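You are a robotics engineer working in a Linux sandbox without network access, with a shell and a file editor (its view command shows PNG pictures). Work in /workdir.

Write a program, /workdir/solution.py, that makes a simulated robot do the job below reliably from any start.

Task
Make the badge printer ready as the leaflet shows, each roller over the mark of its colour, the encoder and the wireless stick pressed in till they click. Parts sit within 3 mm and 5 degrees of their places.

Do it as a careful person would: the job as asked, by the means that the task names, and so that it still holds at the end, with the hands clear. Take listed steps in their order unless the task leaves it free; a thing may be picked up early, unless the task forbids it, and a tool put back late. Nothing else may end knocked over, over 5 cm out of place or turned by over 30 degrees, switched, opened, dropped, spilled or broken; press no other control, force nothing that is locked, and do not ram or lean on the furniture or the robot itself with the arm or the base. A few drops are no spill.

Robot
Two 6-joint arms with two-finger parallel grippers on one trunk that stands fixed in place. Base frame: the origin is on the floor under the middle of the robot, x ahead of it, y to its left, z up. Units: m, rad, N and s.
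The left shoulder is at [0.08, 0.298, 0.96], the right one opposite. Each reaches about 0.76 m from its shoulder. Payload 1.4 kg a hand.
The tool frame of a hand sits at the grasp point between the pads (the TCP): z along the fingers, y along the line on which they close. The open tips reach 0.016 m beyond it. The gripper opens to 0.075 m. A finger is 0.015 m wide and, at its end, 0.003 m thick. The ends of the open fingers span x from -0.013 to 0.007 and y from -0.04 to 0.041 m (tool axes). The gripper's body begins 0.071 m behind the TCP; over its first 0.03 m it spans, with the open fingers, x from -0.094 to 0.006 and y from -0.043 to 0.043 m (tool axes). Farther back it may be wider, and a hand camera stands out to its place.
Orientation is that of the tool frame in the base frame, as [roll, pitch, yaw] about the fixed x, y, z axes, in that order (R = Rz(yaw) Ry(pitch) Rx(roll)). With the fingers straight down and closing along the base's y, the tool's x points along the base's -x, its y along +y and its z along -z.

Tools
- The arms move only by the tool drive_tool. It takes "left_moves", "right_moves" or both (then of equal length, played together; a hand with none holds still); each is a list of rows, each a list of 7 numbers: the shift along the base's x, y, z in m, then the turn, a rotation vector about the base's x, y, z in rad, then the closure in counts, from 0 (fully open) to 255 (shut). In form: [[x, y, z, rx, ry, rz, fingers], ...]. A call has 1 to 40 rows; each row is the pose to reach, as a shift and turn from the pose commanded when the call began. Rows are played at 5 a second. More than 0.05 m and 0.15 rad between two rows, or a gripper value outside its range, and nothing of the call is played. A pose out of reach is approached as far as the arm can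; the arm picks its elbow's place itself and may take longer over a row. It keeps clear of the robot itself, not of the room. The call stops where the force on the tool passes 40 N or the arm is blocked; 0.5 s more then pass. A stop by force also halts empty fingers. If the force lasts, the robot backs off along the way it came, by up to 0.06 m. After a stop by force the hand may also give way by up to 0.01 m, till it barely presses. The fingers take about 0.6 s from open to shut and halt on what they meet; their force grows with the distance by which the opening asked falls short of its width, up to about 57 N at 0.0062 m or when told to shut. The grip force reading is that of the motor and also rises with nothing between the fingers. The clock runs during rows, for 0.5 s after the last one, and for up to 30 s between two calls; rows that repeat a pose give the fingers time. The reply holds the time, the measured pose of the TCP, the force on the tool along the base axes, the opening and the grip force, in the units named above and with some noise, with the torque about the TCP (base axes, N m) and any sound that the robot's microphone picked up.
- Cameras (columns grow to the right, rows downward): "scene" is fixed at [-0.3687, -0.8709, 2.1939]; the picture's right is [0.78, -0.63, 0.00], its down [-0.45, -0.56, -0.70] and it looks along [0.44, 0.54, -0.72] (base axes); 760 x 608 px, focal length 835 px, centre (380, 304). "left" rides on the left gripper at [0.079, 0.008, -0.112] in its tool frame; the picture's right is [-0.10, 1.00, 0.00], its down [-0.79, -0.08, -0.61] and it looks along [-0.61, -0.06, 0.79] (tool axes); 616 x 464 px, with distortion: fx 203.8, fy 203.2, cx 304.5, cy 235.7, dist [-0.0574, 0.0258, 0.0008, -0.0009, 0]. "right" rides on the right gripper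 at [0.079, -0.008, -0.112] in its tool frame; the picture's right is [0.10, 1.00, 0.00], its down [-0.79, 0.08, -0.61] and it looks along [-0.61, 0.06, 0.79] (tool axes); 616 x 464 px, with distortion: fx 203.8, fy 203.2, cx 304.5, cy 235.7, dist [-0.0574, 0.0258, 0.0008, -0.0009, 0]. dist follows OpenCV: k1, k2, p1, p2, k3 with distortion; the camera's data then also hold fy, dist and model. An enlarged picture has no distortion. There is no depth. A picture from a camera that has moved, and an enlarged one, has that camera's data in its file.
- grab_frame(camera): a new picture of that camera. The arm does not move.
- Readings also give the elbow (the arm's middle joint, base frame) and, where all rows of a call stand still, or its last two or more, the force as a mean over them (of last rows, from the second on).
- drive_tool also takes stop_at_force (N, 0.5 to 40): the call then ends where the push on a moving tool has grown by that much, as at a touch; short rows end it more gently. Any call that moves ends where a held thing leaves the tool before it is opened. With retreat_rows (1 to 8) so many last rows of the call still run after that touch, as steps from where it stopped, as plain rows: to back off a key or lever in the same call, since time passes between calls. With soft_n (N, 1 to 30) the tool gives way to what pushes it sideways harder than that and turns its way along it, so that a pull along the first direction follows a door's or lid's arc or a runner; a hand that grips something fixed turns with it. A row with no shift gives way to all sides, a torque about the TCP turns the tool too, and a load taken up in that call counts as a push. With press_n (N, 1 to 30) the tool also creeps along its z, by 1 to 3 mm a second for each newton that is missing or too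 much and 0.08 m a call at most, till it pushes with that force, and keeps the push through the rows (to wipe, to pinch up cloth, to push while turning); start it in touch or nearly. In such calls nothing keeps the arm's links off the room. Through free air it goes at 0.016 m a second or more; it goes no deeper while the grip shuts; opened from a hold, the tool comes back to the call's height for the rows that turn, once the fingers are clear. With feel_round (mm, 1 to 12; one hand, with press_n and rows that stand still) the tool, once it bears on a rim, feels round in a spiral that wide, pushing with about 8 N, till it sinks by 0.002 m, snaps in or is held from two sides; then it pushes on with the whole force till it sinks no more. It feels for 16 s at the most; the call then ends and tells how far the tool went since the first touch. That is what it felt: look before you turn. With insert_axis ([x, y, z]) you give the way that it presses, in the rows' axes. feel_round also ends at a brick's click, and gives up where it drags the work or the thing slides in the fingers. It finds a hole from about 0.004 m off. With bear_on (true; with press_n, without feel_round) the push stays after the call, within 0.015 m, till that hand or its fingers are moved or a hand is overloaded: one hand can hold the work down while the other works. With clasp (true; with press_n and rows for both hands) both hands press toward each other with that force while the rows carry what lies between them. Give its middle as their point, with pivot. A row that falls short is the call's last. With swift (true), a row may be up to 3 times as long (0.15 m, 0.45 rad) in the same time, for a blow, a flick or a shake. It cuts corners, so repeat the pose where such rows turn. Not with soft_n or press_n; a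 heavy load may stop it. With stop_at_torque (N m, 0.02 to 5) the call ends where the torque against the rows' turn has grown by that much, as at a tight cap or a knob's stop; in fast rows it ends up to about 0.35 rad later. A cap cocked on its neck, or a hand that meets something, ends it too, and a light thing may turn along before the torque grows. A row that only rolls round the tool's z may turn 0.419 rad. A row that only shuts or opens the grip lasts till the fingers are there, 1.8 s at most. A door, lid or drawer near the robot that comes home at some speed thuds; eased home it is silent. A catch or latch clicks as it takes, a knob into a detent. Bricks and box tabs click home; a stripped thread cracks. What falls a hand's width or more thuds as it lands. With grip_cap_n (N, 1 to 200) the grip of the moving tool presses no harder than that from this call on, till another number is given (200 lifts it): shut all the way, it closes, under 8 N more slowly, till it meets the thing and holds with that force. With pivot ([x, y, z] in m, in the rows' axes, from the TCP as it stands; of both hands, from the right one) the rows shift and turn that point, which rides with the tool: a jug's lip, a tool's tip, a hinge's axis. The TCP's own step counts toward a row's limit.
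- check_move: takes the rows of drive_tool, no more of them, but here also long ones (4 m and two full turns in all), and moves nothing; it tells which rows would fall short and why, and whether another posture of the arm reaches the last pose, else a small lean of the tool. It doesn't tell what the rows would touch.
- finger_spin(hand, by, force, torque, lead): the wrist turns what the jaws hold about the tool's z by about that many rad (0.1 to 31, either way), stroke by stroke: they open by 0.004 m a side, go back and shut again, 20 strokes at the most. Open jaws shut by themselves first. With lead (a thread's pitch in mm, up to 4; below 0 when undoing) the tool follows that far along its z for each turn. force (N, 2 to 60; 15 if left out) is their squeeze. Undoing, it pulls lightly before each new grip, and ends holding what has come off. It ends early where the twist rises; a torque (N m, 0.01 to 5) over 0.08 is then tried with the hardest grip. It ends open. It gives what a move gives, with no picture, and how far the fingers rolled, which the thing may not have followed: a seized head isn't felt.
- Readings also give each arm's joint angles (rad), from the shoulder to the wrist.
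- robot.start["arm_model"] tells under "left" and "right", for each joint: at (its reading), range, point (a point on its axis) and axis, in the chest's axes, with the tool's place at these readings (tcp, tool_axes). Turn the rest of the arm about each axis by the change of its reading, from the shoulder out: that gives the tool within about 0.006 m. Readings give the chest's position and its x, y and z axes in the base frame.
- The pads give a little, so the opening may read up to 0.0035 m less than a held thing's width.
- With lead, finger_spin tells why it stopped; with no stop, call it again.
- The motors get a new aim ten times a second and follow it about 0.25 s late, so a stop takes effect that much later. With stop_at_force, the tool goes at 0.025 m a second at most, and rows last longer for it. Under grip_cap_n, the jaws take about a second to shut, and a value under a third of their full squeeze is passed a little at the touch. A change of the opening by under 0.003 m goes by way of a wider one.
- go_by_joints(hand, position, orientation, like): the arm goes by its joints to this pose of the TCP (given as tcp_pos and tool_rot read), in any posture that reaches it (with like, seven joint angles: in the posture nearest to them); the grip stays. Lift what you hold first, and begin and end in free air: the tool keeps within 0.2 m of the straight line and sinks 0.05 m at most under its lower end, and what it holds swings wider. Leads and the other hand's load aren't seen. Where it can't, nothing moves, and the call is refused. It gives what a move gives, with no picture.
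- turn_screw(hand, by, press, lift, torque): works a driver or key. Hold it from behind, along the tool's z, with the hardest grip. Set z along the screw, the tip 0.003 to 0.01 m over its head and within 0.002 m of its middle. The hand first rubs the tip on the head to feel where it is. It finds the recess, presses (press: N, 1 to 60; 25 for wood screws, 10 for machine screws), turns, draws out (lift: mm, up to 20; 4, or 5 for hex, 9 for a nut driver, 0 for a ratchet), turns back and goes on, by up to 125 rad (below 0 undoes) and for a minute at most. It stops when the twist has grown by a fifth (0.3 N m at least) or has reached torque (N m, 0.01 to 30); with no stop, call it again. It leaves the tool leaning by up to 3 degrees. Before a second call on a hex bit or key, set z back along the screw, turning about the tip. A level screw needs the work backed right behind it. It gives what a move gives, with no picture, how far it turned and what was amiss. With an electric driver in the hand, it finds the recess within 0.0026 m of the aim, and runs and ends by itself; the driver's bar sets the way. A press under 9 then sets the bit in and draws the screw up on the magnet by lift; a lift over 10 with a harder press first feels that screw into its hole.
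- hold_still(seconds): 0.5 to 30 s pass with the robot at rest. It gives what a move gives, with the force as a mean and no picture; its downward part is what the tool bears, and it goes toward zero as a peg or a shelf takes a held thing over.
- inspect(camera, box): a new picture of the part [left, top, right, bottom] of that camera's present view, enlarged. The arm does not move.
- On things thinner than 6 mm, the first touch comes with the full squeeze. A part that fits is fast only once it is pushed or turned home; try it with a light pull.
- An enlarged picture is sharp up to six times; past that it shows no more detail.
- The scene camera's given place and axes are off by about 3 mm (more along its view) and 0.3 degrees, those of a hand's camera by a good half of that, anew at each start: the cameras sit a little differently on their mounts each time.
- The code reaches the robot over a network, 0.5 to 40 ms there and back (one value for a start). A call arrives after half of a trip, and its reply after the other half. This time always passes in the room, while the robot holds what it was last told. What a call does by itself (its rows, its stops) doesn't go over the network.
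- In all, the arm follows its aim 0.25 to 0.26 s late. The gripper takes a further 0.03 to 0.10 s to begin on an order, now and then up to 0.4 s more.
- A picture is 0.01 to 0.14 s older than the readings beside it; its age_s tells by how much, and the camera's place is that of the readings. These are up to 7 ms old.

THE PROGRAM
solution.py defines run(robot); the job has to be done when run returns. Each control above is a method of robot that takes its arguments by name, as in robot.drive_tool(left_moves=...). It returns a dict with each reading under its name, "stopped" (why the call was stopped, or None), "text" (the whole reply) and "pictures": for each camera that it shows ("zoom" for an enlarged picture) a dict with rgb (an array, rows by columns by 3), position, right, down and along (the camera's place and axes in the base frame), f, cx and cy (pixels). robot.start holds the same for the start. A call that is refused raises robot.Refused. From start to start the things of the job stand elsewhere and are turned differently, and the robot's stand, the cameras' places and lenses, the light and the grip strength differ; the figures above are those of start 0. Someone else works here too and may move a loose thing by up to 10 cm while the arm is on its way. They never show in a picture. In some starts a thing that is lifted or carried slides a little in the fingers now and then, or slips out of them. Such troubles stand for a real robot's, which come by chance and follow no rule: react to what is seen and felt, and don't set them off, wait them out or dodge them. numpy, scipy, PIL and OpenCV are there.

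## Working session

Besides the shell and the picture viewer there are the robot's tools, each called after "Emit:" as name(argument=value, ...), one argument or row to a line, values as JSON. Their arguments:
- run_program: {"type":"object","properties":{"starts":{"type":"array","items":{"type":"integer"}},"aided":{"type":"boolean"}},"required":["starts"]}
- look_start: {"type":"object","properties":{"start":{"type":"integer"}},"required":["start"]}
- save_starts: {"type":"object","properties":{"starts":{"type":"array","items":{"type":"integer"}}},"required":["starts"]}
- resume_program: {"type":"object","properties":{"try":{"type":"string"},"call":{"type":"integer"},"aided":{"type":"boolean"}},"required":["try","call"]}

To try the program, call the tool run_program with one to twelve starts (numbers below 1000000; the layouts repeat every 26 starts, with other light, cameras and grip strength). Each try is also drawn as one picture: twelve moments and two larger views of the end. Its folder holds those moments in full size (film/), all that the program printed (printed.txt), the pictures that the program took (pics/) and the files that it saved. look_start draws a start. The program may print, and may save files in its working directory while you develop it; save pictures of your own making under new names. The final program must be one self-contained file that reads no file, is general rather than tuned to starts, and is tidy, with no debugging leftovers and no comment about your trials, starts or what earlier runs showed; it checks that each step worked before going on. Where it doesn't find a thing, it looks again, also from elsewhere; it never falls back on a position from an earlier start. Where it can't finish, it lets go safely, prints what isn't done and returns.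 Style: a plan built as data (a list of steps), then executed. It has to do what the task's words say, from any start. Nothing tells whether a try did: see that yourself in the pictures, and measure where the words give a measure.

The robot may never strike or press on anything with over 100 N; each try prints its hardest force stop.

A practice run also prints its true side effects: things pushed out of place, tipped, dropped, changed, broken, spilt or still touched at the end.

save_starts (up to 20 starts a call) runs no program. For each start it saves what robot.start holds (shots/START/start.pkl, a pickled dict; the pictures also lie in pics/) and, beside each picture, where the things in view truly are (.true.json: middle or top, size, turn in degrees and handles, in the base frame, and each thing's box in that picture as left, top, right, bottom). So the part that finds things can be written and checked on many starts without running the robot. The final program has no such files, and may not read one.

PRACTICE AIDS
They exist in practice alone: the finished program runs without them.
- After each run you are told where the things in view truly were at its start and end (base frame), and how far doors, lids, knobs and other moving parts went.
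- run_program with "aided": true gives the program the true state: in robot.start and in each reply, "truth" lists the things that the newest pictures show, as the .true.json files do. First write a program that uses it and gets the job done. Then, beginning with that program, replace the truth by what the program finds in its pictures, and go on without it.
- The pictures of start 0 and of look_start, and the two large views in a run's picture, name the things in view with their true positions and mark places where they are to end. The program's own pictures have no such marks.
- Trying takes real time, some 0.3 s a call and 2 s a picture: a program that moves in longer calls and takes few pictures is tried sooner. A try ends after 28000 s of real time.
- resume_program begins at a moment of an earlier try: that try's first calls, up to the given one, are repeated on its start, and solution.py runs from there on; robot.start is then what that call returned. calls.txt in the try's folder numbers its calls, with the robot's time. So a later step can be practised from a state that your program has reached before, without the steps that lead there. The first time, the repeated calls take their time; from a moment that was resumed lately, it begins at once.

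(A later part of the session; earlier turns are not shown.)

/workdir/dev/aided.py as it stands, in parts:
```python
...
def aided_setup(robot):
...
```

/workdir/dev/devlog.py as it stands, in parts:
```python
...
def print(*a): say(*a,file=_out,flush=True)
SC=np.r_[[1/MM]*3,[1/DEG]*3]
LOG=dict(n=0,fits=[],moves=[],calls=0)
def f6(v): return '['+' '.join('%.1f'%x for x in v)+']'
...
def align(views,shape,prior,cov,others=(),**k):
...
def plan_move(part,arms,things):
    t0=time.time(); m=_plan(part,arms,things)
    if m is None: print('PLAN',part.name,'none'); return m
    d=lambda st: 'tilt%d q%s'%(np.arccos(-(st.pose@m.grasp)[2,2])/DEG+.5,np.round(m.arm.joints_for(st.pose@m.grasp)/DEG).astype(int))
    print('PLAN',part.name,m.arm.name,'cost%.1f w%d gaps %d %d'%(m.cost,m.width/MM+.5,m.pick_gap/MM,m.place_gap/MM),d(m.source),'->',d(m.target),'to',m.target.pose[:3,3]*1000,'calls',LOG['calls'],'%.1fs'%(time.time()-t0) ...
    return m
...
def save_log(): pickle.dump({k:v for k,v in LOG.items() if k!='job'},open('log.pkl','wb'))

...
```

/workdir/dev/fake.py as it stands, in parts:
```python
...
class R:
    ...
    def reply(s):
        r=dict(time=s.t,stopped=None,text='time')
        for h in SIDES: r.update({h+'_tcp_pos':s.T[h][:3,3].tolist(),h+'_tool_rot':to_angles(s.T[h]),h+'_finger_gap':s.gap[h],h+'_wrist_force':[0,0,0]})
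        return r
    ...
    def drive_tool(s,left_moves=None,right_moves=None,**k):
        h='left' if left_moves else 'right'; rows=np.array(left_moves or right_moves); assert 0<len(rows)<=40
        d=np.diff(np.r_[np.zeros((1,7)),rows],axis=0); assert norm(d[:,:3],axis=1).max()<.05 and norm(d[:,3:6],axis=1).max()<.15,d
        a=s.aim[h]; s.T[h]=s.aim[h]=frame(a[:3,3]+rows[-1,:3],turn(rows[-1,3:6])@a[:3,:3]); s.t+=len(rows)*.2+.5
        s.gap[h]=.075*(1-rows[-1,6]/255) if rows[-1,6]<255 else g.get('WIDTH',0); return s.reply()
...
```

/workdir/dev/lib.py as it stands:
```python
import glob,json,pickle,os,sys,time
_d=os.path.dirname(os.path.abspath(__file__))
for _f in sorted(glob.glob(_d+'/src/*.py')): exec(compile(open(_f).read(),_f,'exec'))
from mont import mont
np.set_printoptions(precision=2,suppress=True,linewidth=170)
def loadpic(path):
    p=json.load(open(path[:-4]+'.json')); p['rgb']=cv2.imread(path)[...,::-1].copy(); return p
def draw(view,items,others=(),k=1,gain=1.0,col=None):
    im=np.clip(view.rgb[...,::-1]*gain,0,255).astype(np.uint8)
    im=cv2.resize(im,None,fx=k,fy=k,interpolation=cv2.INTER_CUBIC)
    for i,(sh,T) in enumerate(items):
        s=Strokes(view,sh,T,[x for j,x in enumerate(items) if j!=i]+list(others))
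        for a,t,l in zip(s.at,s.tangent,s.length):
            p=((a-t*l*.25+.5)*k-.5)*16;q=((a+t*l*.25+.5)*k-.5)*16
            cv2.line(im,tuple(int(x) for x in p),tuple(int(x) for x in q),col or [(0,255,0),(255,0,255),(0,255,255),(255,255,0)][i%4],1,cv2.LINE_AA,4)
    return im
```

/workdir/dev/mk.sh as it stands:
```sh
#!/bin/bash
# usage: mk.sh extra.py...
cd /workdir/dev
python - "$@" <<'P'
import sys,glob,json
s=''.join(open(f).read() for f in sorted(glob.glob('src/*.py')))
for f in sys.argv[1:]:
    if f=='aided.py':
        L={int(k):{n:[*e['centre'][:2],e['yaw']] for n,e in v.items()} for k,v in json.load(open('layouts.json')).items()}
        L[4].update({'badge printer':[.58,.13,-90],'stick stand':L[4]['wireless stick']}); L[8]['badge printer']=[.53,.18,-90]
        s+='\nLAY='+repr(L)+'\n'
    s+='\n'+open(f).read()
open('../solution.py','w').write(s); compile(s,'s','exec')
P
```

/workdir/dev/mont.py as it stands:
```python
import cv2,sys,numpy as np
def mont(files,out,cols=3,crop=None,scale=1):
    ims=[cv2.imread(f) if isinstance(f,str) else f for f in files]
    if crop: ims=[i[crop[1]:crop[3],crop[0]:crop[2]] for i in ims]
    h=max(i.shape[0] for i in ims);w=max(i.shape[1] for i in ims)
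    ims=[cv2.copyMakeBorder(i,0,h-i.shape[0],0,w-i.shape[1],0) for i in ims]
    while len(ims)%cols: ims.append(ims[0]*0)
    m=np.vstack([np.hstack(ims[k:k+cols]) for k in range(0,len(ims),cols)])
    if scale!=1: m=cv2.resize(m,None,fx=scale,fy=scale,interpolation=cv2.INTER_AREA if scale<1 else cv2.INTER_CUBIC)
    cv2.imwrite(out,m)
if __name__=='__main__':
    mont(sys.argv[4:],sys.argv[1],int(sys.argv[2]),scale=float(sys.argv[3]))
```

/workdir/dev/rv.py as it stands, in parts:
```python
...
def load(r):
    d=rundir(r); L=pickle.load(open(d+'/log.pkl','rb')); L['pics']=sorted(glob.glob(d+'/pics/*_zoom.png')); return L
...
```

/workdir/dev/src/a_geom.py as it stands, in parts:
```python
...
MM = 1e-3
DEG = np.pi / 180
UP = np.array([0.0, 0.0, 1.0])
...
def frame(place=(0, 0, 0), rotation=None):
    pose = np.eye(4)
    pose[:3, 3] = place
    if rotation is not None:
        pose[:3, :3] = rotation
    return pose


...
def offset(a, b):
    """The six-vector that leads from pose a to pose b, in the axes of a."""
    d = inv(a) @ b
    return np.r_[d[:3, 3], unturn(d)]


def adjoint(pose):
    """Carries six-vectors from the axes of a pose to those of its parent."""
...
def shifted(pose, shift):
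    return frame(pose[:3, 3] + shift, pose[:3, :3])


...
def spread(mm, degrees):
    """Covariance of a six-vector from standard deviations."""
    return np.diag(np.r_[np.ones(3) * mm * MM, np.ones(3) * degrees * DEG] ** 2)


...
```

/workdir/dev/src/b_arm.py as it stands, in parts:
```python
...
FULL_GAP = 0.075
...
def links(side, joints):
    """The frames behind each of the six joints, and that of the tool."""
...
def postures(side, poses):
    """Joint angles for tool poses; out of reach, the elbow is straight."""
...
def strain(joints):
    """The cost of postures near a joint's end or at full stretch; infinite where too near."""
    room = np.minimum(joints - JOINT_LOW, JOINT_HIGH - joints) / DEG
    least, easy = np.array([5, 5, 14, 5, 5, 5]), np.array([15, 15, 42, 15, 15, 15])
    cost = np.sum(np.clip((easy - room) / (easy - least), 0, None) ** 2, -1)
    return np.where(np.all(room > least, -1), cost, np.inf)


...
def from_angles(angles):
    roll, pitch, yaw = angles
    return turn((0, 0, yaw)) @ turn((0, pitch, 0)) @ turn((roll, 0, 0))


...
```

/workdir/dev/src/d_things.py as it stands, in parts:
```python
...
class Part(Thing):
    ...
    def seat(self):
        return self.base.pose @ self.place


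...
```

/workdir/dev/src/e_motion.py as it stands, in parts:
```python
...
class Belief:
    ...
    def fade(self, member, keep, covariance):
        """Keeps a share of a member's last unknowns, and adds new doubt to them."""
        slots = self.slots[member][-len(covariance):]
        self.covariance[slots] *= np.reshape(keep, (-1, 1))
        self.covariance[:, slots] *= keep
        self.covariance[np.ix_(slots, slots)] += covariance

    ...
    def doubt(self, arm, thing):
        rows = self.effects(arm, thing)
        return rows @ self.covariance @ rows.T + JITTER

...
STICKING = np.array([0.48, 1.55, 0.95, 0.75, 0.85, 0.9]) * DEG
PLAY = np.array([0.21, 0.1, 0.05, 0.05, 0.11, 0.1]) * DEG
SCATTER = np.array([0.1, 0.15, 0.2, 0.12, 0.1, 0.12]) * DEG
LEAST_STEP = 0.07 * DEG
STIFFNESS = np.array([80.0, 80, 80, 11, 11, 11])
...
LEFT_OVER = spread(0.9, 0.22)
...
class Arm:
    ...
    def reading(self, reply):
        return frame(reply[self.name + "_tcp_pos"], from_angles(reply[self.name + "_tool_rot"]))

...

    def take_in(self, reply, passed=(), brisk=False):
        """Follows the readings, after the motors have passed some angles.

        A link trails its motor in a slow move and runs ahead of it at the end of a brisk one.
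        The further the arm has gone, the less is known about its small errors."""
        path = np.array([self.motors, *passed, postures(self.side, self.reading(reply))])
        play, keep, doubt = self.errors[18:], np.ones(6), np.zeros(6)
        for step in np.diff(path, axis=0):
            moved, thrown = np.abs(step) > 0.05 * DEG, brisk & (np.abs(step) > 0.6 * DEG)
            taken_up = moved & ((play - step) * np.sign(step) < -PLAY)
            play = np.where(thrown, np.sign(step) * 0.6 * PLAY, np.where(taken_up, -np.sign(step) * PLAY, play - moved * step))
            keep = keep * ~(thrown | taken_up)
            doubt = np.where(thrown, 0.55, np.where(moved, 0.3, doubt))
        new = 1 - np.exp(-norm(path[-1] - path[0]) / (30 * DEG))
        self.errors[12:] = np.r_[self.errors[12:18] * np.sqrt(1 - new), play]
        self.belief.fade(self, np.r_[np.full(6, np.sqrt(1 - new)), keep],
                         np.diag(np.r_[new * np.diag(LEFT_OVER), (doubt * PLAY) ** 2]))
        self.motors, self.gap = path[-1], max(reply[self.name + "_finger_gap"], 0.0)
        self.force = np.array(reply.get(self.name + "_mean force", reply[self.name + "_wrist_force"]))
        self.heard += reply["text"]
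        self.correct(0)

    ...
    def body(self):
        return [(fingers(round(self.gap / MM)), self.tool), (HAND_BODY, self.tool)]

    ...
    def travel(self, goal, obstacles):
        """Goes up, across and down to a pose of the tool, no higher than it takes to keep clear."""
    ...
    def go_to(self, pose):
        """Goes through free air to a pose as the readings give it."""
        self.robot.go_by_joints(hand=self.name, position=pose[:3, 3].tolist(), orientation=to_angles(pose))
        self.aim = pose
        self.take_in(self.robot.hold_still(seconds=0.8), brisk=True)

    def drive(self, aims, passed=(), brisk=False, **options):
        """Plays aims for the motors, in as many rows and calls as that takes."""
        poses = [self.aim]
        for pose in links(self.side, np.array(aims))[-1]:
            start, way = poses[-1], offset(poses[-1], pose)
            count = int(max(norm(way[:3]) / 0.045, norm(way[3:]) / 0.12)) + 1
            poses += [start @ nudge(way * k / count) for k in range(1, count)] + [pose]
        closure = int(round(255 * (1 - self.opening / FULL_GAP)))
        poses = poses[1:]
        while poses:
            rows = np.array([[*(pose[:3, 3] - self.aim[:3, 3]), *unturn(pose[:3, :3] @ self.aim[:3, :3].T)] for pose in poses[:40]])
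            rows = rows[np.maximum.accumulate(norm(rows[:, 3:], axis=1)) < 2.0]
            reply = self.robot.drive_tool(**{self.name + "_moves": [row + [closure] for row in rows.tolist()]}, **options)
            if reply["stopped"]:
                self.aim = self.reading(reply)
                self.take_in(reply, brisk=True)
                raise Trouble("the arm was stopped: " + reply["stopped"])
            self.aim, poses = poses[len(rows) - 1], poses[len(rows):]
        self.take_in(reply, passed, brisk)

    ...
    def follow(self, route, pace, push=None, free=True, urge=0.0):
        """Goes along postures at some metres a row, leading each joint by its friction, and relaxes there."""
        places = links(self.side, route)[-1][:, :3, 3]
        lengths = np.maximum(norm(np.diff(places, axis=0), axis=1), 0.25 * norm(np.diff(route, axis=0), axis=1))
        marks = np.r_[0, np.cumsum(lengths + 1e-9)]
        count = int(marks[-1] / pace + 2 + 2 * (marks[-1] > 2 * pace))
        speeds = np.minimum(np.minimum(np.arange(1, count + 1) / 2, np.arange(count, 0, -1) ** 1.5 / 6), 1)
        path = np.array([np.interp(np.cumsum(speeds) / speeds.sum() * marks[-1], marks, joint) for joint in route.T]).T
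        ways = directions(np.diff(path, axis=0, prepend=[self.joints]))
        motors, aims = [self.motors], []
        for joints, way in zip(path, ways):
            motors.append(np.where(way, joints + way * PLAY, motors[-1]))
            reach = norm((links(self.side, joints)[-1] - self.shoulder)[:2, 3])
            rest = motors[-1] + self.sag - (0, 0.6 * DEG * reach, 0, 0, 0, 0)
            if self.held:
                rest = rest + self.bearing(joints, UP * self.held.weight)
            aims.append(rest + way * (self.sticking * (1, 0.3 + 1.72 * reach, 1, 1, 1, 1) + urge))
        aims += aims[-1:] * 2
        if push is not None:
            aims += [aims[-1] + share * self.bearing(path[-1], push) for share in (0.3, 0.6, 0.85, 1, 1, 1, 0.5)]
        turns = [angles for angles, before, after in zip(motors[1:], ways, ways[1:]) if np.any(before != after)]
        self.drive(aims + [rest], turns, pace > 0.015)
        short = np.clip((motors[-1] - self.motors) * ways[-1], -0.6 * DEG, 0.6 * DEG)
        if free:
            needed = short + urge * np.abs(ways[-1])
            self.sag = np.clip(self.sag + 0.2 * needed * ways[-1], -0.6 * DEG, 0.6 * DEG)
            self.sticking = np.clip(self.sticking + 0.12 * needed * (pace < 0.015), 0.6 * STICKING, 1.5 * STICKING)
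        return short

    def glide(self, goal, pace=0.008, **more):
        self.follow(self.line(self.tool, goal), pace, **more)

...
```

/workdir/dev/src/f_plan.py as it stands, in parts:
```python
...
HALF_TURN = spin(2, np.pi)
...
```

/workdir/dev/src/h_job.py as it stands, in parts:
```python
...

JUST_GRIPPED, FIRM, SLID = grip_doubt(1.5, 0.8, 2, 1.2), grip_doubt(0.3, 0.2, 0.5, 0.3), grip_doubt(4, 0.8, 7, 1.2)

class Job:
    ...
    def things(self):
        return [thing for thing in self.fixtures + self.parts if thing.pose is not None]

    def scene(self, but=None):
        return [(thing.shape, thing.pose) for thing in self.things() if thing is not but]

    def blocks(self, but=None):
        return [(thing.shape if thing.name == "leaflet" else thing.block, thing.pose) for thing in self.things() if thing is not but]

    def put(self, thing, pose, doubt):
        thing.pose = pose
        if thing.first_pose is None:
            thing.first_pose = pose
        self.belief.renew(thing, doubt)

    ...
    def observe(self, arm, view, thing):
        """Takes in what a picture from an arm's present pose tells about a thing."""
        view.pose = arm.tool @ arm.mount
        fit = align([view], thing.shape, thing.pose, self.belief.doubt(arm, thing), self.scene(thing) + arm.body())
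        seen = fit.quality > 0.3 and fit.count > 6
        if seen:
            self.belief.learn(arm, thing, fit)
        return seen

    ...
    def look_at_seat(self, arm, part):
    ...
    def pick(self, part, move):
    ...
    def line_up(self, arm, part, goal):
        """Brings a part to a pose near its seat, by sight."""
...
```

```bash
cd /workdir/dev; cat > t32.py <<'E'
from lib import *
R=pickle.load(open('/workdir/runs/014_start2/log.pkl','rb'))
prev=None
for r in R:
    rp=r['reply']; m=postures(1,frame(rp['left_tcp_pos'],from_angles(rp['left_tool_rot'])))/DEG; a=r['aims'][-1]/DEG
    if prev is not None and m[2]>45: print(r.get('k'),len(r['aims']),'aim-m',a-m,'dm',m-prev)
    prev=m
E
python t32.py | cut -c1-140 | head -140
```

```text
None 3 aim-m [ 0.18 -1.96  0.65 -0.77  0.67 -0.49] dm [  0.11 -15.99  42.54 -22.42   0.    -0.22]
1 1 aim-m [ 0.01  0.86 -0.13  0.02 -0.04 -0.11] dm [-0.01  0.19 -0.02 -0.02  0.04  0.11]
1 1 aim-m [ 0.01  1.01 -0.15  0.04 -0.04 -0.11] dm [ 0.    0.    0.02 -0.02  0.    0.  ]
1 1 aim-m [-0.05  1.11 -0.13  0.01 -0.11 -0.08] dm [ 0.06  0.05 -0.02  0.04  0.07 -0.03]
1 1 aim-m [-0.08  1.26 -0.15  0.02 -0.13 -0.1 ] dm [ 0.03 -0.    0.02 -0.01  0.01  0.02]
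1 1 aim-m [ 0.02  1.19 -0.17  0.03 -0.09 -0.14] dm [-0.1   0.23  0.02 -0.01 -0.03  0.04]
1 1 aim-m [ 0.02  1.33 -0.21  0.07 -0.09 -0.14] dm [ 0.    0.01  0.04 -0.04  0.    0.  ]
1 1 aim-m [ 0.02  1.48 -0.23  0.09 -0.09 -0.14] dm [ 0.    0.    0.02 -0.02  0.    0.  ]
1 1 aim-m [ 0.01  1.42 -0.04 -0.11 -0.05 -0.08] dm [ 0.01  0.21 -0.19  0.2  -0.04 -0.07]
1 1 aim-m [ 0.01  1.56 -0.07 -0.06 -0.05 -0.08] dm [ 0.    0.01  0.04 -0.04  0.    0.  ]
1 1 aim-m [ 0.01  1.71 -0.11 -0.02 -0.05 -0.08] dm [ 0.    0.01  0.04 -0.04  0.    0.  ]
1 1 aim-m [ 0.03  1.54 -0.11  0.01  0.01 -0.1 ] dm [-0.02  0.32  0.   -0.04 -0.06  0.02]
1 1 aim-m [ 0.    1.49 -0.18  0.08 -0.08 -0.15] dm [ 0.02  0.2   0.07 -0.07  0.09  0.05]
1 1 aim-m [-0.04  1.49 -0.18 -0.   -0.12 -0.11] dm [ 0.04  0.15 -0.    0.08  0.03 -0.03]
1 1 aim-m [ 0.02  1.63 -0.2   0.02 -0.09 -0.16] dm [-0.06  0.01  0.03 -0.03 -0.03  0.05]
1 1 aim-m [ 0.09  1.77 -0.24  0.09 -0.06 -0.1 ] dm [-0.07  0.01  0.04 -0.06 -0.03 -0.06]
1 1 aim-m [ 0.04  1.79 -0.21  0.04  0.01 -0.06] dm [ 0.05  0.14 -0.03  0.05 -0.07 -0.04]
1 1 aim-m [ 0.01  0.02 -0.2   0.06 -0.13 -0.13] dm [ 0.03  0.36 -0.01 -0.02  0.13  0.07]
1 1 aim-m [ 0.04 -2.29 -0.14 -0.05 -0.01 -0.09] dm [-0.03 -0.14 -0.06  0.11 -0.12 -0.04]
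1 1 aim-m [ 0.06 -2.45 -0.08 -0.09  0.   -0.08] dm [-0.02  0.01 -0.06  0.05 -0.01 -0.01]
1 1 aim-m [-0.02 -1.99 -0.03 -0.1  -0.11 -0.16] dm [ 0.08 -0.61 -0.06  0.    0.11  0.09]
1 1 aim-m [ 0.06 -2.11 -0.02 -0.09 -0.01 -0.08] dm [-0.08 -0.03 -0.   -0.01 -0.1  -0.08]
1 1 aim-m [ 0.07 -2.28  0.04 -0.12 -0.01 -0.08] dm [-0.    0.02 -0.06  0.03 -0.   -0.  ]
1 1 aim-m [ 0.02 -2.2  -0.07 -0.02 -0.01 -0.09] dm [ 0.04 -0.24  0.11 -0.1   0.01  0.01]
1 1 aim-m [ 0.03 -2.21 -0.07 -0.05  0.02 -0.16] dm [-0.01 -0.13 -0.    0.03 -0.03  0.08]
1 1 aim-m [ 0.04 -2.12 -0.04 -0.04 -0.08 -0.12] dm [-0.01 -0.25 -0.03 -0.01  0.1  -0.04]
1 1 aim-m [ 0.05 -2.2   0.03 -0.1   0.03 -0.09] dm [-0.01 -0.07 -0.07  0.06 -0.11 -0.03]
1 1 aim-m [ 0.05 -2.36  0.11 -0.2  -0.03 -0.2 ] dm [ 0.    0.02 -0.08  0.1   0.06  0.1 ]
1 1 aim-m [ 0.09 -2.15 -0.01 -0.05  0.04 -0.12] dm [-0.04 -0.36  0.12 -0.15 -0.07 -0.08]
1 1 aim-m [ 0.09 -2.3   0.03 -0.1   0.04 -0.12] dm [ 0.   -0.01 -0.04  0.04  0.    0.  ]
1 1 aim-m [ 0.14 -2.47  0.13 -0.18  0.03 -0.12] dm [-0.05  0.02 -0.1   0.08  0.01  0.01]
1 1 aim-m [ 0.07 -2.39  0.05 -0.08 -0.09 -0.2 ] dm [ 0.07 -0.23  0.07 -0.1   0.12  0.08]
1 1 aim-m [ 0.07 -2.53  0.09 -0.13 -0.09 -0.2 ] dm [ 0.   -0.01 -0.04  0.04  0.    0.  ]
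1 1 aim-m [ 0.08 -2.41  0.06 -0.09  0.02 -0.11] dm [-0.01 -0.28  0.03 -0.03 -0.11 -0.09]
1 1 aim-m [ 0.11 -2.38 -0.01  0.01  0.12 -0.05] dm [-0.03 -0.18  0.07 -0.11 -0.1  -0.06]
1 1 aim-m [ 0.09 -2.09  0.01 -0.07  0.03 -0.11] dm [ 0.02 -0.44 -0.02  0.08  0.09  0.07]
None 2 aim-m [-0.02 -0.41 -0.17  0.05 -0.13 -0.03] dm [ 0.02  0.06  0.02 -0.05  0.13  0.03]
2 1 aim-m [-0.02 -0.44  0.48 -0.02 -0.11 -0.03] dm [-0.    0.03 -0.05  0.08 -0.01  0.01]
2 1 aim-m [ 0.03 -0.43  0.61  0.   -0.09  0.01] dm [-0.05 -0.01  0.03 -0.03 -0.03 -0.04]
2 1 aim-m [-0.01 -0.45  0.44 -0.   -0.04  0.03] dm [ 0.04  0.02  0.32  0.   -0.05 -0.02]
2 1 aim-m [ 0.02 -0.44  0.59 -0.03 -0.08 -0.04] dm [-0.03 -0.    0.    0.03  0.04  0.07]
2 1 aim-m [ 0.03 -0.41  0.31 -0.03 -0.06  0.  ] dm [-0.   -0.03  0.42  0.   -0.02 -0.05]
2 1 aim-m [-0.01 -0.41  0.4   0.03 -0.05  0.03] dm [ 0.03 -0.01  0.06 -0.06 -0.01 -0.02]
2 1 aim-m [-0.01 -0.35  0.27  0.15  0.    0.06] dm [ 0.   -0.06  0.28 -0.12 -0.05 -0.03]
2 1 aim-m [ 0.01 -0.41  0.44  0.06 -0.08  0.06] dm [-0.02  0.06 -0.02  0.09  0.08  0.  ]
2 1 aim-m [ 0.04 -0.41  0.59  0.09 -0.14 -0.02] dm [-0.03 -0.   -0.   -0.03  0.06  0.07]
2 1 aim-m [-0.04 -0.35  0.18  0.08 -0.1   0.  ] dm [ 0.07 -0.06  0.57  0.01 -0.03 -0.02]
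2 1 aim-m [ 0.02 -0.44  0.47 -0.08 -0.05  0.04] dm [-0.06  0.09 -0.15  0.15 -0.05 -0.04]
2 1 aim-m [ 0.01 -0.45  0.64 -0.09 -0.06  0.03] dm [ 0.01  0.01 -0.02  0.01  0.01  0.01]
2 1 aim-m [ 0.03 -0.45  0.32 -0.03 -0.03 -0.  ] dm [-0.02  0.    0.47 -0.05 -0.03  0.03]
2 1 aim-m [ 0.03 -0.45  0.47 -0.03 -0.03 -0.  ] dm [0. 0. 0. 0. 0. 0.]
2 1 aim-m [ 0.01 -0.42  0.54  0.05  0.02  0.08] dm [ 0.02 -0.03  0.08 -0.08 -0.05 -0.09]
2 1 aim-m [ 0.   -0.36  0.41  0.07 -0.07  0.05] dm [ 0.01 -0.05  0.28 -0.03  0.09  0.04]
2 1 aim-m [-0.02 -0.38 -0.16  0.05 -0.08  0.03] dm [ 0.02  0.02 -0.03  0.02  0.01  0.02]
2 1 aim-m [-0.06 -0.44 -0.57 -0.02 -0.1  -0.01] dm [ 0.04  0.06 -1.23  0.08  0.03  0.04]
2 1 aim-m [-0.02 -0.4  -0.71  0.04 -0.11  0.03] dm [-0.03 -0.04 -0.02 -0.06  0.   -0.04]
2 1 aim-m [ 0.12 -0.38 -0.88  0.08  0.02  0.06] dm [-0.14 -0.02  0.02 -0.03 -0.13 -0.03]
2 1 aim-m [ 0.02 -0.42 -0.9  -0.03 -0.03 -0.02] dm [ 0.1   0.05 -0.12  0.11  0.05  0.09]
2 1 aim-m [ 0.   -0.51 -0.73 -0.1  -0.07 -0.02] dm [ 0.02  0.09 -0.32  0.07  0.04 -0.01]
2 1 aim-m [-0.07 -0.44 -0.86  0.01 -0.13 -0.09] dm [ 0.07 -0.07 -0.03 -0.11  0.05  0.08]
2 1 aim-m [-0.09 -0.45 -0.96 -0.03 -0.14 -0.12] dm [ 0.02  0.02 -0.05  0.04  0.01  0.02]
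2 1 aim-m [-0.09 -0.43 -0.46 -0.08 -0.1   0.01] dm [ 0.   -0.02 -0.65  0.05 -0.04 -0.13]
2 1 aim-m [ 0.02 -0.37 -0.69  0.05 -0.07 -0.07] dm [-0.11 -0.06  0.08 -0.13 -0.03  0.08]
2 1 aim-m [-0.01 -0.35 -0.86  0.07 -0.03  0.  ] dm [ 0.04 -0.02  0.02 -0.02 -0.04 -0.07]
2 1 aim-m [-0.03 -0.41 -0.86 -0.02 -0.04 -0.01] dm [ 0.01  0.06 -0.15  0.09  0.01  0.01]
2 1 aim-m [-0.01 -0.36 -1.05  0.09 -0.05  0.02] dm [-0.02 -0.05  0.04 -0.11  0.01 -0.03]
2 1 aim-m [-0.   -0.41 -0.81 -0.04  0.04  0.05] dm [-0.01  0.05 -0.39  0.13 -0.09 -0.04]
2 1 aim-m [ 0.   -0.42 -0.9  -0.01 -0.04 -0.02] dm [-0.01  0.01 -0.06 -0.03  0.08  0.08]
2 1 aim-m [ 0.   -0.4  -0.65 -0.04 -0.07 -0.06] dm [ 0.   -0.02 -0.41  0.03  0.03  0.04]
2 1 aim-m [ 0.02 -0.38 -0.69  0.03 -0.    0.03] dm [-0.02 -0.03 -0.11 -0.07 -0.07 -0.09]
2 1 aim-m [ 0.04 -0.4  -0.59  0.04  0.02 -0.01] dm [-0.03  0.02 -0.24 -0.01 -0.02  0.04]
2 1 aim-m [ 0.08 -0.35 -0.77  0.12 -0.05 -0.06] dm [-0.04 -0.04  0.03 -0.08  0.07  0.05]
None 2 aim-m [-0.02 -0.34 -0.14  0.01  0.05  0.08] dm [ 0.02 -0.01 -0.01 -0.01 -0.05 -0.08]
3 1 aim-m [-0.07 -0.36 -0.14  0.4  -0.03  0.04] dm [ 0.05  0.02 -0.    0.01  0.08  0.04]
3 1 aim-m [-0.07 -0.36 -0.12  0.53 -0.03  0.04] dm [ 0.   -0.   -0.02  0.02  0.    0.  ]
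3 1 aim-m [-0.04 -0.36 -0.08  0.64 -0.01  0.06] dm [-0.03  0.   -0.05  0.04 -0.02 -0.02]
3 1 aim-m [-0.07 -0.39 -0.03  0.77 -0.03  0.03] dm [ 0.03  0.03 -0.05  0.03  0.02  0.03]
3 1 aim-m [ 0.01 -0.45  0.05  0.56  0.02  0.06] dm [-0.09  0.06 -0.08  0.36 -0.06 -0.03]
3 1 aim-m [-0.02 -0.38  0.01  0.54 -0.09  0.  ] dm [ 0.04 -0.07  0.04  0.17  0.11  0.06]
3 1 aim-m [-0.06 -0.36 -0.03  0.72 -0.05  0.07] dm [ 0.04 -0.02  0.04 -0.04 -0.04 -0.07]
3 1 aim-m [-0.01 -0.35 -0.11  0.6  -0.01  0.06] dm [-0.05 -0.01  0.08  0.28 -0.03  0.01]
3 1 aim-m [ 0.01 -0.3  -0.16  0.76 -0.    0.08] dm [-0.02 -0.04  0.05 -0.01 -0.01 -0.02]
3 1 aim-m [-0.04 -0.3  -0.17  0.91  0.01  0.09] dm [ 0.04 -0.    0.01 -0.01 -0.01 -0.01]
3 1 aim-m [ 0.03 -0.43  0.11  0.47  0.05  0.13] dm [-0.06  0.13 -0.27  0.6  -0.04 -0.04]
3 1 aim-m [ 0.04 -0.38  0.03  0.58  0.09  0.09] dm [-0.01 -0.05  0.08  0.04 -0.04  0.04]
3 1 aim-m [ 0.04 -0.35 -0.02  0.8   0.02  0.09] dm [-0.   -0.03  0.06 -0.07  0.06 -0.01]
3 1 aim-m [ 0.06 -0.34 -0.04  0.96  0.03  0.1 ] dm [-0.01 -0.01  0.02 -0.01 -0.01 -0.01]
3 1 aim-m [-0.02 -0.32 -0.15  1.02  0.02  0.11] dm [ 0.08 -0.02  0.11  0.09  0.   -0.01]
3 1 aim-m [-0.01 -0.36 -0.05  1.08 -0.09  0.01] dm [-0.01  0.05 -0.1   0.09  0.12  0.1 ]
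3 1 aim-m [ 0.03 -0.39  0.03  0.25  0.01  0.1 ] dm [-0.04  0.02 -0.08  0.43 -0.1  -0.08]
3 1 aim-m [-0.03 -0.35 -0.03 -1.08 -0.04  0.06] dm [ 0.06 -0.04  0.06 -0.12  0.05  0.04]
3 1 aim-m [-0.07 -0.37  0.06 -1.3  -0.01  0.03] dm [ 0.04  0.03 -0.09  0.07 -0.03  0.03]
3 1 aim-m [-0.   -0.31 -0.06 -0.83  0.02  0.11] dm [-0.07 -0.06  0.12 -0.61 -0.03 -0.09]
3 1 aim-m [ 0.   -0.34 -0.02 -1.    0.02  0.12] dm [-0.    0.02 -0.04  0.01 -0.   -0.  ]
3 1 aim-m [-0.03 -0.39  0.12 -1.2  -0.04  0.04] dm [ 0.03  0.06 -0.14  0.05  0.06  0.07]
3 1 aim-m [-0.04 -0.4   0.14 -1.36 -0.05  0.03] dm [ 0.01  0.01 -0.02  0.01  0.01  0.01]
3 1 aim-m [ 0.02 -0.32  0.04 -1.03  0.11  0.11] dm [-0.06 -0.08  0.1  -0.48 -0.16 -0.07]
3 1 aim-m [ 0.05 -0.38  0.13 -1.25  0.06  0.03] dm [-0.03  0.05 -0.09  0.06  0.05  0.07]
3 1 aim-m [ 0.05 -0.38  0.13 -1.4   0.06  0.03] dm [0. 0. 0. 0. 0. 0.]
3 1 aim-m [ 0.03 -0.38  0.11 -1.01  0.   -0.01] dm [ 0.02  0.    0.02 -0.53  0.06  0.04]
3 1 aim-m [ 0.07 -0.34  0.04 -1.    0.06  0.04] dm [-0.04 -0.04  0.07 -0.17 -0.06 -0.05]
3 1 aim-m [-0.02 -0.31 -0.02 -1.    0.05  0.08] dm [ 0.09 -0.03  0.06 -0.15  0.01 -0.03]
3 1 aim-m [-0.02 -0.33  0.02 -1.16  0.05  0.08] dm [-0.    0.02 -0.04  0.01 -0.   -0.  ]
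3 1 aim-m [ 0.04 -0.27 -0.06 -0.91 -0.01 -0.01] dm [-0.06 -0.06  0.07 -0.4   0.06  0.09]
3 1 aim-m [ 0.06 -0.35  0.04 -0.89  0.03  0.04] dm [-0.02  0.08 -0.1  -0.17 -0.04 -0.05]
3 1 aim-m [-0.03 -0.44  0.29 -1.22 -0.02 -0.03] dm [ 0.09  0.09 -0.25  0.18  0.05  0.08]
3 1 aim-m [-0.02 -0.37  0.15 -1.17  0.02 -0.01] dm [-0.01 -0.07  0.14 -0.2  -0.04 -0.03]
3 1 aim-m [-0.02 -0.37  0.15 -1.32  0.02 -0.01] dm [0. 0. 0. 0. 0. 0.]
None 2 aim-m [-0.02 -0.36 -0.09  0.   -0.02 -0.01] dm [ 0.02  0.01 -0.06 -0.    0.02  0.01]
11 3 aim-m [ 0.12  1.12 -0.34  0.27  0.1   0.15] dm [-0.14  1.02  0.25 -0.27 -0.12 -0.16]
21 1 aim-m [ 0.05 -0.86 -0.18  0.09 -0.08 -0.01] dm [ 0.07 -0.01 -0.16  0.18  0.18  0.16]
11 3 aim-m [-0.01 -2.75 -0.05 -0.05  0.04  0.11] dm [ 0.01 -0.1  -0.1   0.05 -0.04 -0.11]
21 1 aim-m [ 0.05 -0.79 -0.15 -0.03  0.09  0.05] dm [-0.06  0.04  0.1  -0.02 -0.05  0.06]
11 3 aim-m [ 0.05  1.18 -0.26  0.16 -0.01  0.1 ] dm [-0.05  0.97  0.11 -0.16  0.01 -0.1 ]
21 1 aim-m [ 0.   -0.83  0.29 -0.05 -0.06  0.01] dm [ 0.05  0.01 -0.55  0.21  0.04  0.09]
11 3 aim-m [-0.02 -2.53 -0.27  0.11  0.05  0.03] dm [ 0.02 -0.32  0.12 -0.11 -0.05 -0.03]
21 1 aim-m [ 0.01 -0.63 -0.25  0.09  0.09  0.04] dm [-0.03  0.11 -0.02  0.02 -0.04 -0.01]
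11 3 aim-m [-0.01  1.21 -0.13  0.05 -0.17 -0.09] dm [ 0.01  0.94 -0.02 -0.05  0.17  0.09]
21 1 aim-m [-0.08 -0.75  0.01 -0.11 -0.14 -0.05] dm [ 0.07 -0.04 -0.14  0.17 -0.02 -0.04]
11 3 aim-m [-0.01 -2.67 -0.06  0.02  0.02 -0.02] dm [ 0.01 -0.18 -0.09 -0.02 -0.02  0.02]
21 1 aim-m [ 0.05 -0.65 -0.16  0.06  0.07  0.03] dm [-0.07 -0.02  0.1  -0.04 -0.05 -0.05]
14 6 aim-m [-0.08  1.24 -0.3   0.13 -0.    0.05] dm [ 0.08  0.91  0.15 -0.13  0.   -0.05]
24 4 aim-m [-0.07 -0.66 -0.26  0.07 -0.08 -0.03] dm [-0.01 -0.1  -0.05  0.06  0.08  0.08]
14 6 aim-m [-0.02 -2.33  0.13 -0.08  0.09 -0.01] dm [ 0.02 -0.52 -0.28  0.08 -0.09  0.01]
24 4 aim-m [ 0.04 -0.27 -0.09  0.09  0.11  0.04] dm [-0.05 -0.06  0.21 -0.17 -0.03 -0.05]
14 6 aim-m [ 0.05  1.    0.11 -0.16 -0.   -0.  ] dm [-0.05  1.15 -0.26  0.16  0.    0.  ]
24 4 aim-m [ 0.03 -0.86  0.12 -0.09 -0.06  0.01] dm [ 0.02 -0.14 -0.02 -0.07  0.05 -0.01]
14 6 aim-m [-0.05 -2.4  -0.02 -0.11  0.03 -0.03] dm [ 0.05 -0.45 -0.13  0.11 -0.03  0.03]
24 4 aim-m [ 0.01 -0.4  -0.23  0.11  0.06  0.03] dm [-0.06  0.    0.21 -0.23 -0.03 -0.05]
14 6 aim-m [-0.06  1.37 -0.22  0.07 -0.09 -0.01] dm [ 0.06  0.78  0.07 -0.07  0.09  0.01]
24 4 aim-m [-0.05 -0.61 -0.06 -0.08 -0.15 -0.1 ] dm [-0.01 -0.02 -0.16  0.15  0.06  0.08]
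14 6 aim-m [ 0.   -2.33 -0.12  0.02  0.13  0.08] dm [-0.   -0.52 -0.03 -0.02 -0.13 -0.08]
24 4 aim-m [-0.03 -0.43 -0.07 -0.05  0.14  0.04] dm [ 0.03  0.11 -0.05  0.06 -0.    0.04]
```

```bash
cd /workdir/dev; python - <<'E'
import re
p='src/e_motion.py'; s=open(p).read()
s=s.replace('''PLAY = np.array([0.21, 0.1, 0.05, 0.05, 0.11, 0.1]) * DEG
SCATTER = np.array([0.1, 0.15, 0.2, 0.12, 0.1, 0.12]) * DEG
LEAST_STEP = 0.07 * DEG''','''PLAY = np.array([0.13, 0.06, 0.06, 0.07, 0.12, 0.08]) * DEG
SCATTER = np.array([0.1, 0.2, 0.22, 0.16, 0.14, 0.16]) * DEG
LEAST_STEP = 0.1 * DEG''')
a=s.index('    def take_in('); b=s.index('        self.force = ')
s=s[:a]+'''    def take_in(self, reply, brisk=False):
        """Follows the readings. The further the arm has gone, the less is known about its small errors."""
        motors = postures(self.side, self.reading(reply))
        keep = np.repeat([np.exp(-norm(motors - self.motors) / (60 * DEG)), 0.0 if brisk else 0.65], 6)
        self.errors[12:] *= keep
        self.belief.fade(self, keep, np.diag((1 - keep ** 2) * np.r_[np.diag(LEFT_OVER), PLAY ** 2]))
        self.motors, self.gap = motors, max(reply[self.name + "_finger_gap"], 0.0)
'''+s[b:]
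s=s.replace('def drive(self, aims, passed=(), brisk=False, **options):','def drive(self, aims, brisk=False, **options):').replace('self.take_in(reply, passed, brisk)','self.take_in(reply, brisk)')
s=s.replace('''            motors.append(np.where(way, joints + way * PLAY, motors[-1]))''','''            motors.append(np.where(way, joints - self.errors[18:], motors[-1]))''')
s=s.replace('''        turns = [angles for angles, before, after in zip(motors[1:], ways, ways[1:]) if np.any(before != after)]
        self.drive(aims + [rest], turns, pace > 0.015)''','''        self.drive(aims + [rest], pace > 0.015)''')
open(p,'w').write(s)
p='src/b_arm.py'; s=open(p).read()
s=s.replace('''    least, easy = np.array([5, 5, 14, 5, 5, 5]), np.array([15, 15, 42, 15, 15, 15])
    cost = np.sum(np.clip((easy - room) / (easy - least), 0, None) ** 2, -1)''','''    least, easy = np.array([5, 5, 14, 5, 5, 5]), np.array([15, 15, 48, 15, 15, 15])
    cost = np.clip((easy - room) / (easy - least), 0, None) ** 2 @ (1, 1, 4, 1, 1, 1)''')
open(p,'w').write(s)
p='src/h_job.py'; s=open(p).read()
a=s.index('        fit = align([view], thing.shape, thing.pose, self.belief.doubt'); b=s.index('        seen = fit.quality > 0.3')
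s=s[:a]+'''        others, doubt = self.scene(thing) + arm.body(), self.belief.doubt(arm, thing)
        fit = align([view], thing.shape, thing.pose, doubt, others)
        if 0 < fit.quality < 0.55:
            to_thing = adjoint(inv(thing.pose) @ arm.tool)
            wider = align([view], thing.shape, thing.pose, doubt + to_thing @ SURPRISE @ to_thing.T, others)
            if wider.quality > max(fit.quality + 0.1, 0.35) and wider.count > 6:
                self.belief.fade(arm, 1.0, np.pad(SURPRISE, (0, 6)))
                fit = wider
'''+s[b:]
s=s.replace('JUST_GRIPPED, FIRM,','SURPRISE = spread(3.5, 0.6)\nJUST_GRIPPED, FIRM,')
open(p,'w').write(s)
E
cat > exp7.py <<'E'
def trial(job,p,offs,press):
    m=plan_move(p,job.arms,job.things()); arm=m.arm
    if norm(m.target.pose[:2,3]-p.seat()[:2,3])>.002: say('detour',p.name); return
    job.pick(p,m)
    flip = HALF_TURN if (inv(p.seat()) @ m.target.pose)[0, 0] < 0 else np.eye(4)
    arm.travel(shifted(p.seat()@flip,UP*(p.guide+.025))@inv(arm.hold),job.blocks(p)); job.look_at_seat(arm,p)
    for off in offs:
        goal=lambda h=p.guide+.005: p.seat()@frame((off[0]*MM,off[1]*MM,h))@flip
        arm.glide(goal()@inv(arm.hold)); job.line_up(arm,p,goal); job.look_at_seat(arm,p)
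        rel=lambda: f6(offset(p.seat()@flip,p.pose)*SC*np.r_[flip[0,0],flip[0,0],1,1,1,1])
        r0=rel(); t0=LOG['time']
        r=job.robot.drive_tool(**{arm.name+'_moves':[[0,0,0,0,0,0,255]]*3},press_n=press,feel_round=5,insert_axis=[0,0,-1])
        arm.take_in(r); job.look_at_seat(arm,p)
        x=[l for l in r['text'].split('\n') if not l.startswith(('left','right','time','chest'))]
        say(p.name,off,r0,'->',rel(),'F',f6(arm.force),'dt%.0f'%(LOG['time']-t0),r['stopped'],x)
        if 'snap' in r['text']: break
        if off is offs[-1]: break
        arm.take_in(job.robot.drive_tool(**{arm.name+'_moves':[[0,0,z,0,0,0,255] for z in (.01,.02,.03,.04,.05,.05)]}))
        arm.go_to(shifted(links(arm.side,arm.motors)[-1],UP*.02)); job.look_at_seat(arm,p)
    arm.take_in(job.robot.drive_tool(**{arm.name+'_moves':[[0,0,0,0,0,0,int(255*(1-m.place_gap/FULL_GAP))]]*4})); arm.held=None; arm.opening=m.place_gap
    job.put(p,p.seat()@flip,spread(1.5,2))
    arm.take_in(job.robot.drive_tool(**{arm.name+'_moves':[[0,0,z,0,0,0,int(255*(1-m.place_gap/FULL_GAP))] for z in (.01,.02,.04,.06,.07,.07)]}))
    arm.go_to(shifted(links(arm.side,arm.motors)[-1],UP*.02))
def run(robot):
    try:
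        job=aided_setup(robot); P={p.name:p for p in job.parts}
        trial(job,P['wireless stick'],[(2.5,0),(0,2.5),(-2.5,-1),(1,-3)],6)
        trial(job,P['encoder'],[(2,2)],10)
        job.fit(P['hopper'])
        trial(job,P['hopper lid'],[(2.5,0),(0,-2.5)],4)
    except Exception: say(traceback.format_exc()[-500:])
    finally: save_log()
E
./mk.sh devlog.py aided.py && python fake.py 1 | tail -5; tail -3 /tmp/log.txt; ./mk.sh devlog.py aided.py exp7.py
```

```text
    pic112 hopper q0.90 n100 d[0.0 0.0 0.0 0.0 0.0 0.0] sd[0.3 0.2 0.3 0.1 0.1 0.1] 0.0s
    pic112 wireless stick q0.90 n100 d[0.0 0.0 0.0 0.0 0.0 0.0] sd[1.6 1.6 1.5 2.0 2.0 2.0] 0.0s
DONE wireless stick [0.0 -0.0 0.0 0.0 0.0 0.0]
```

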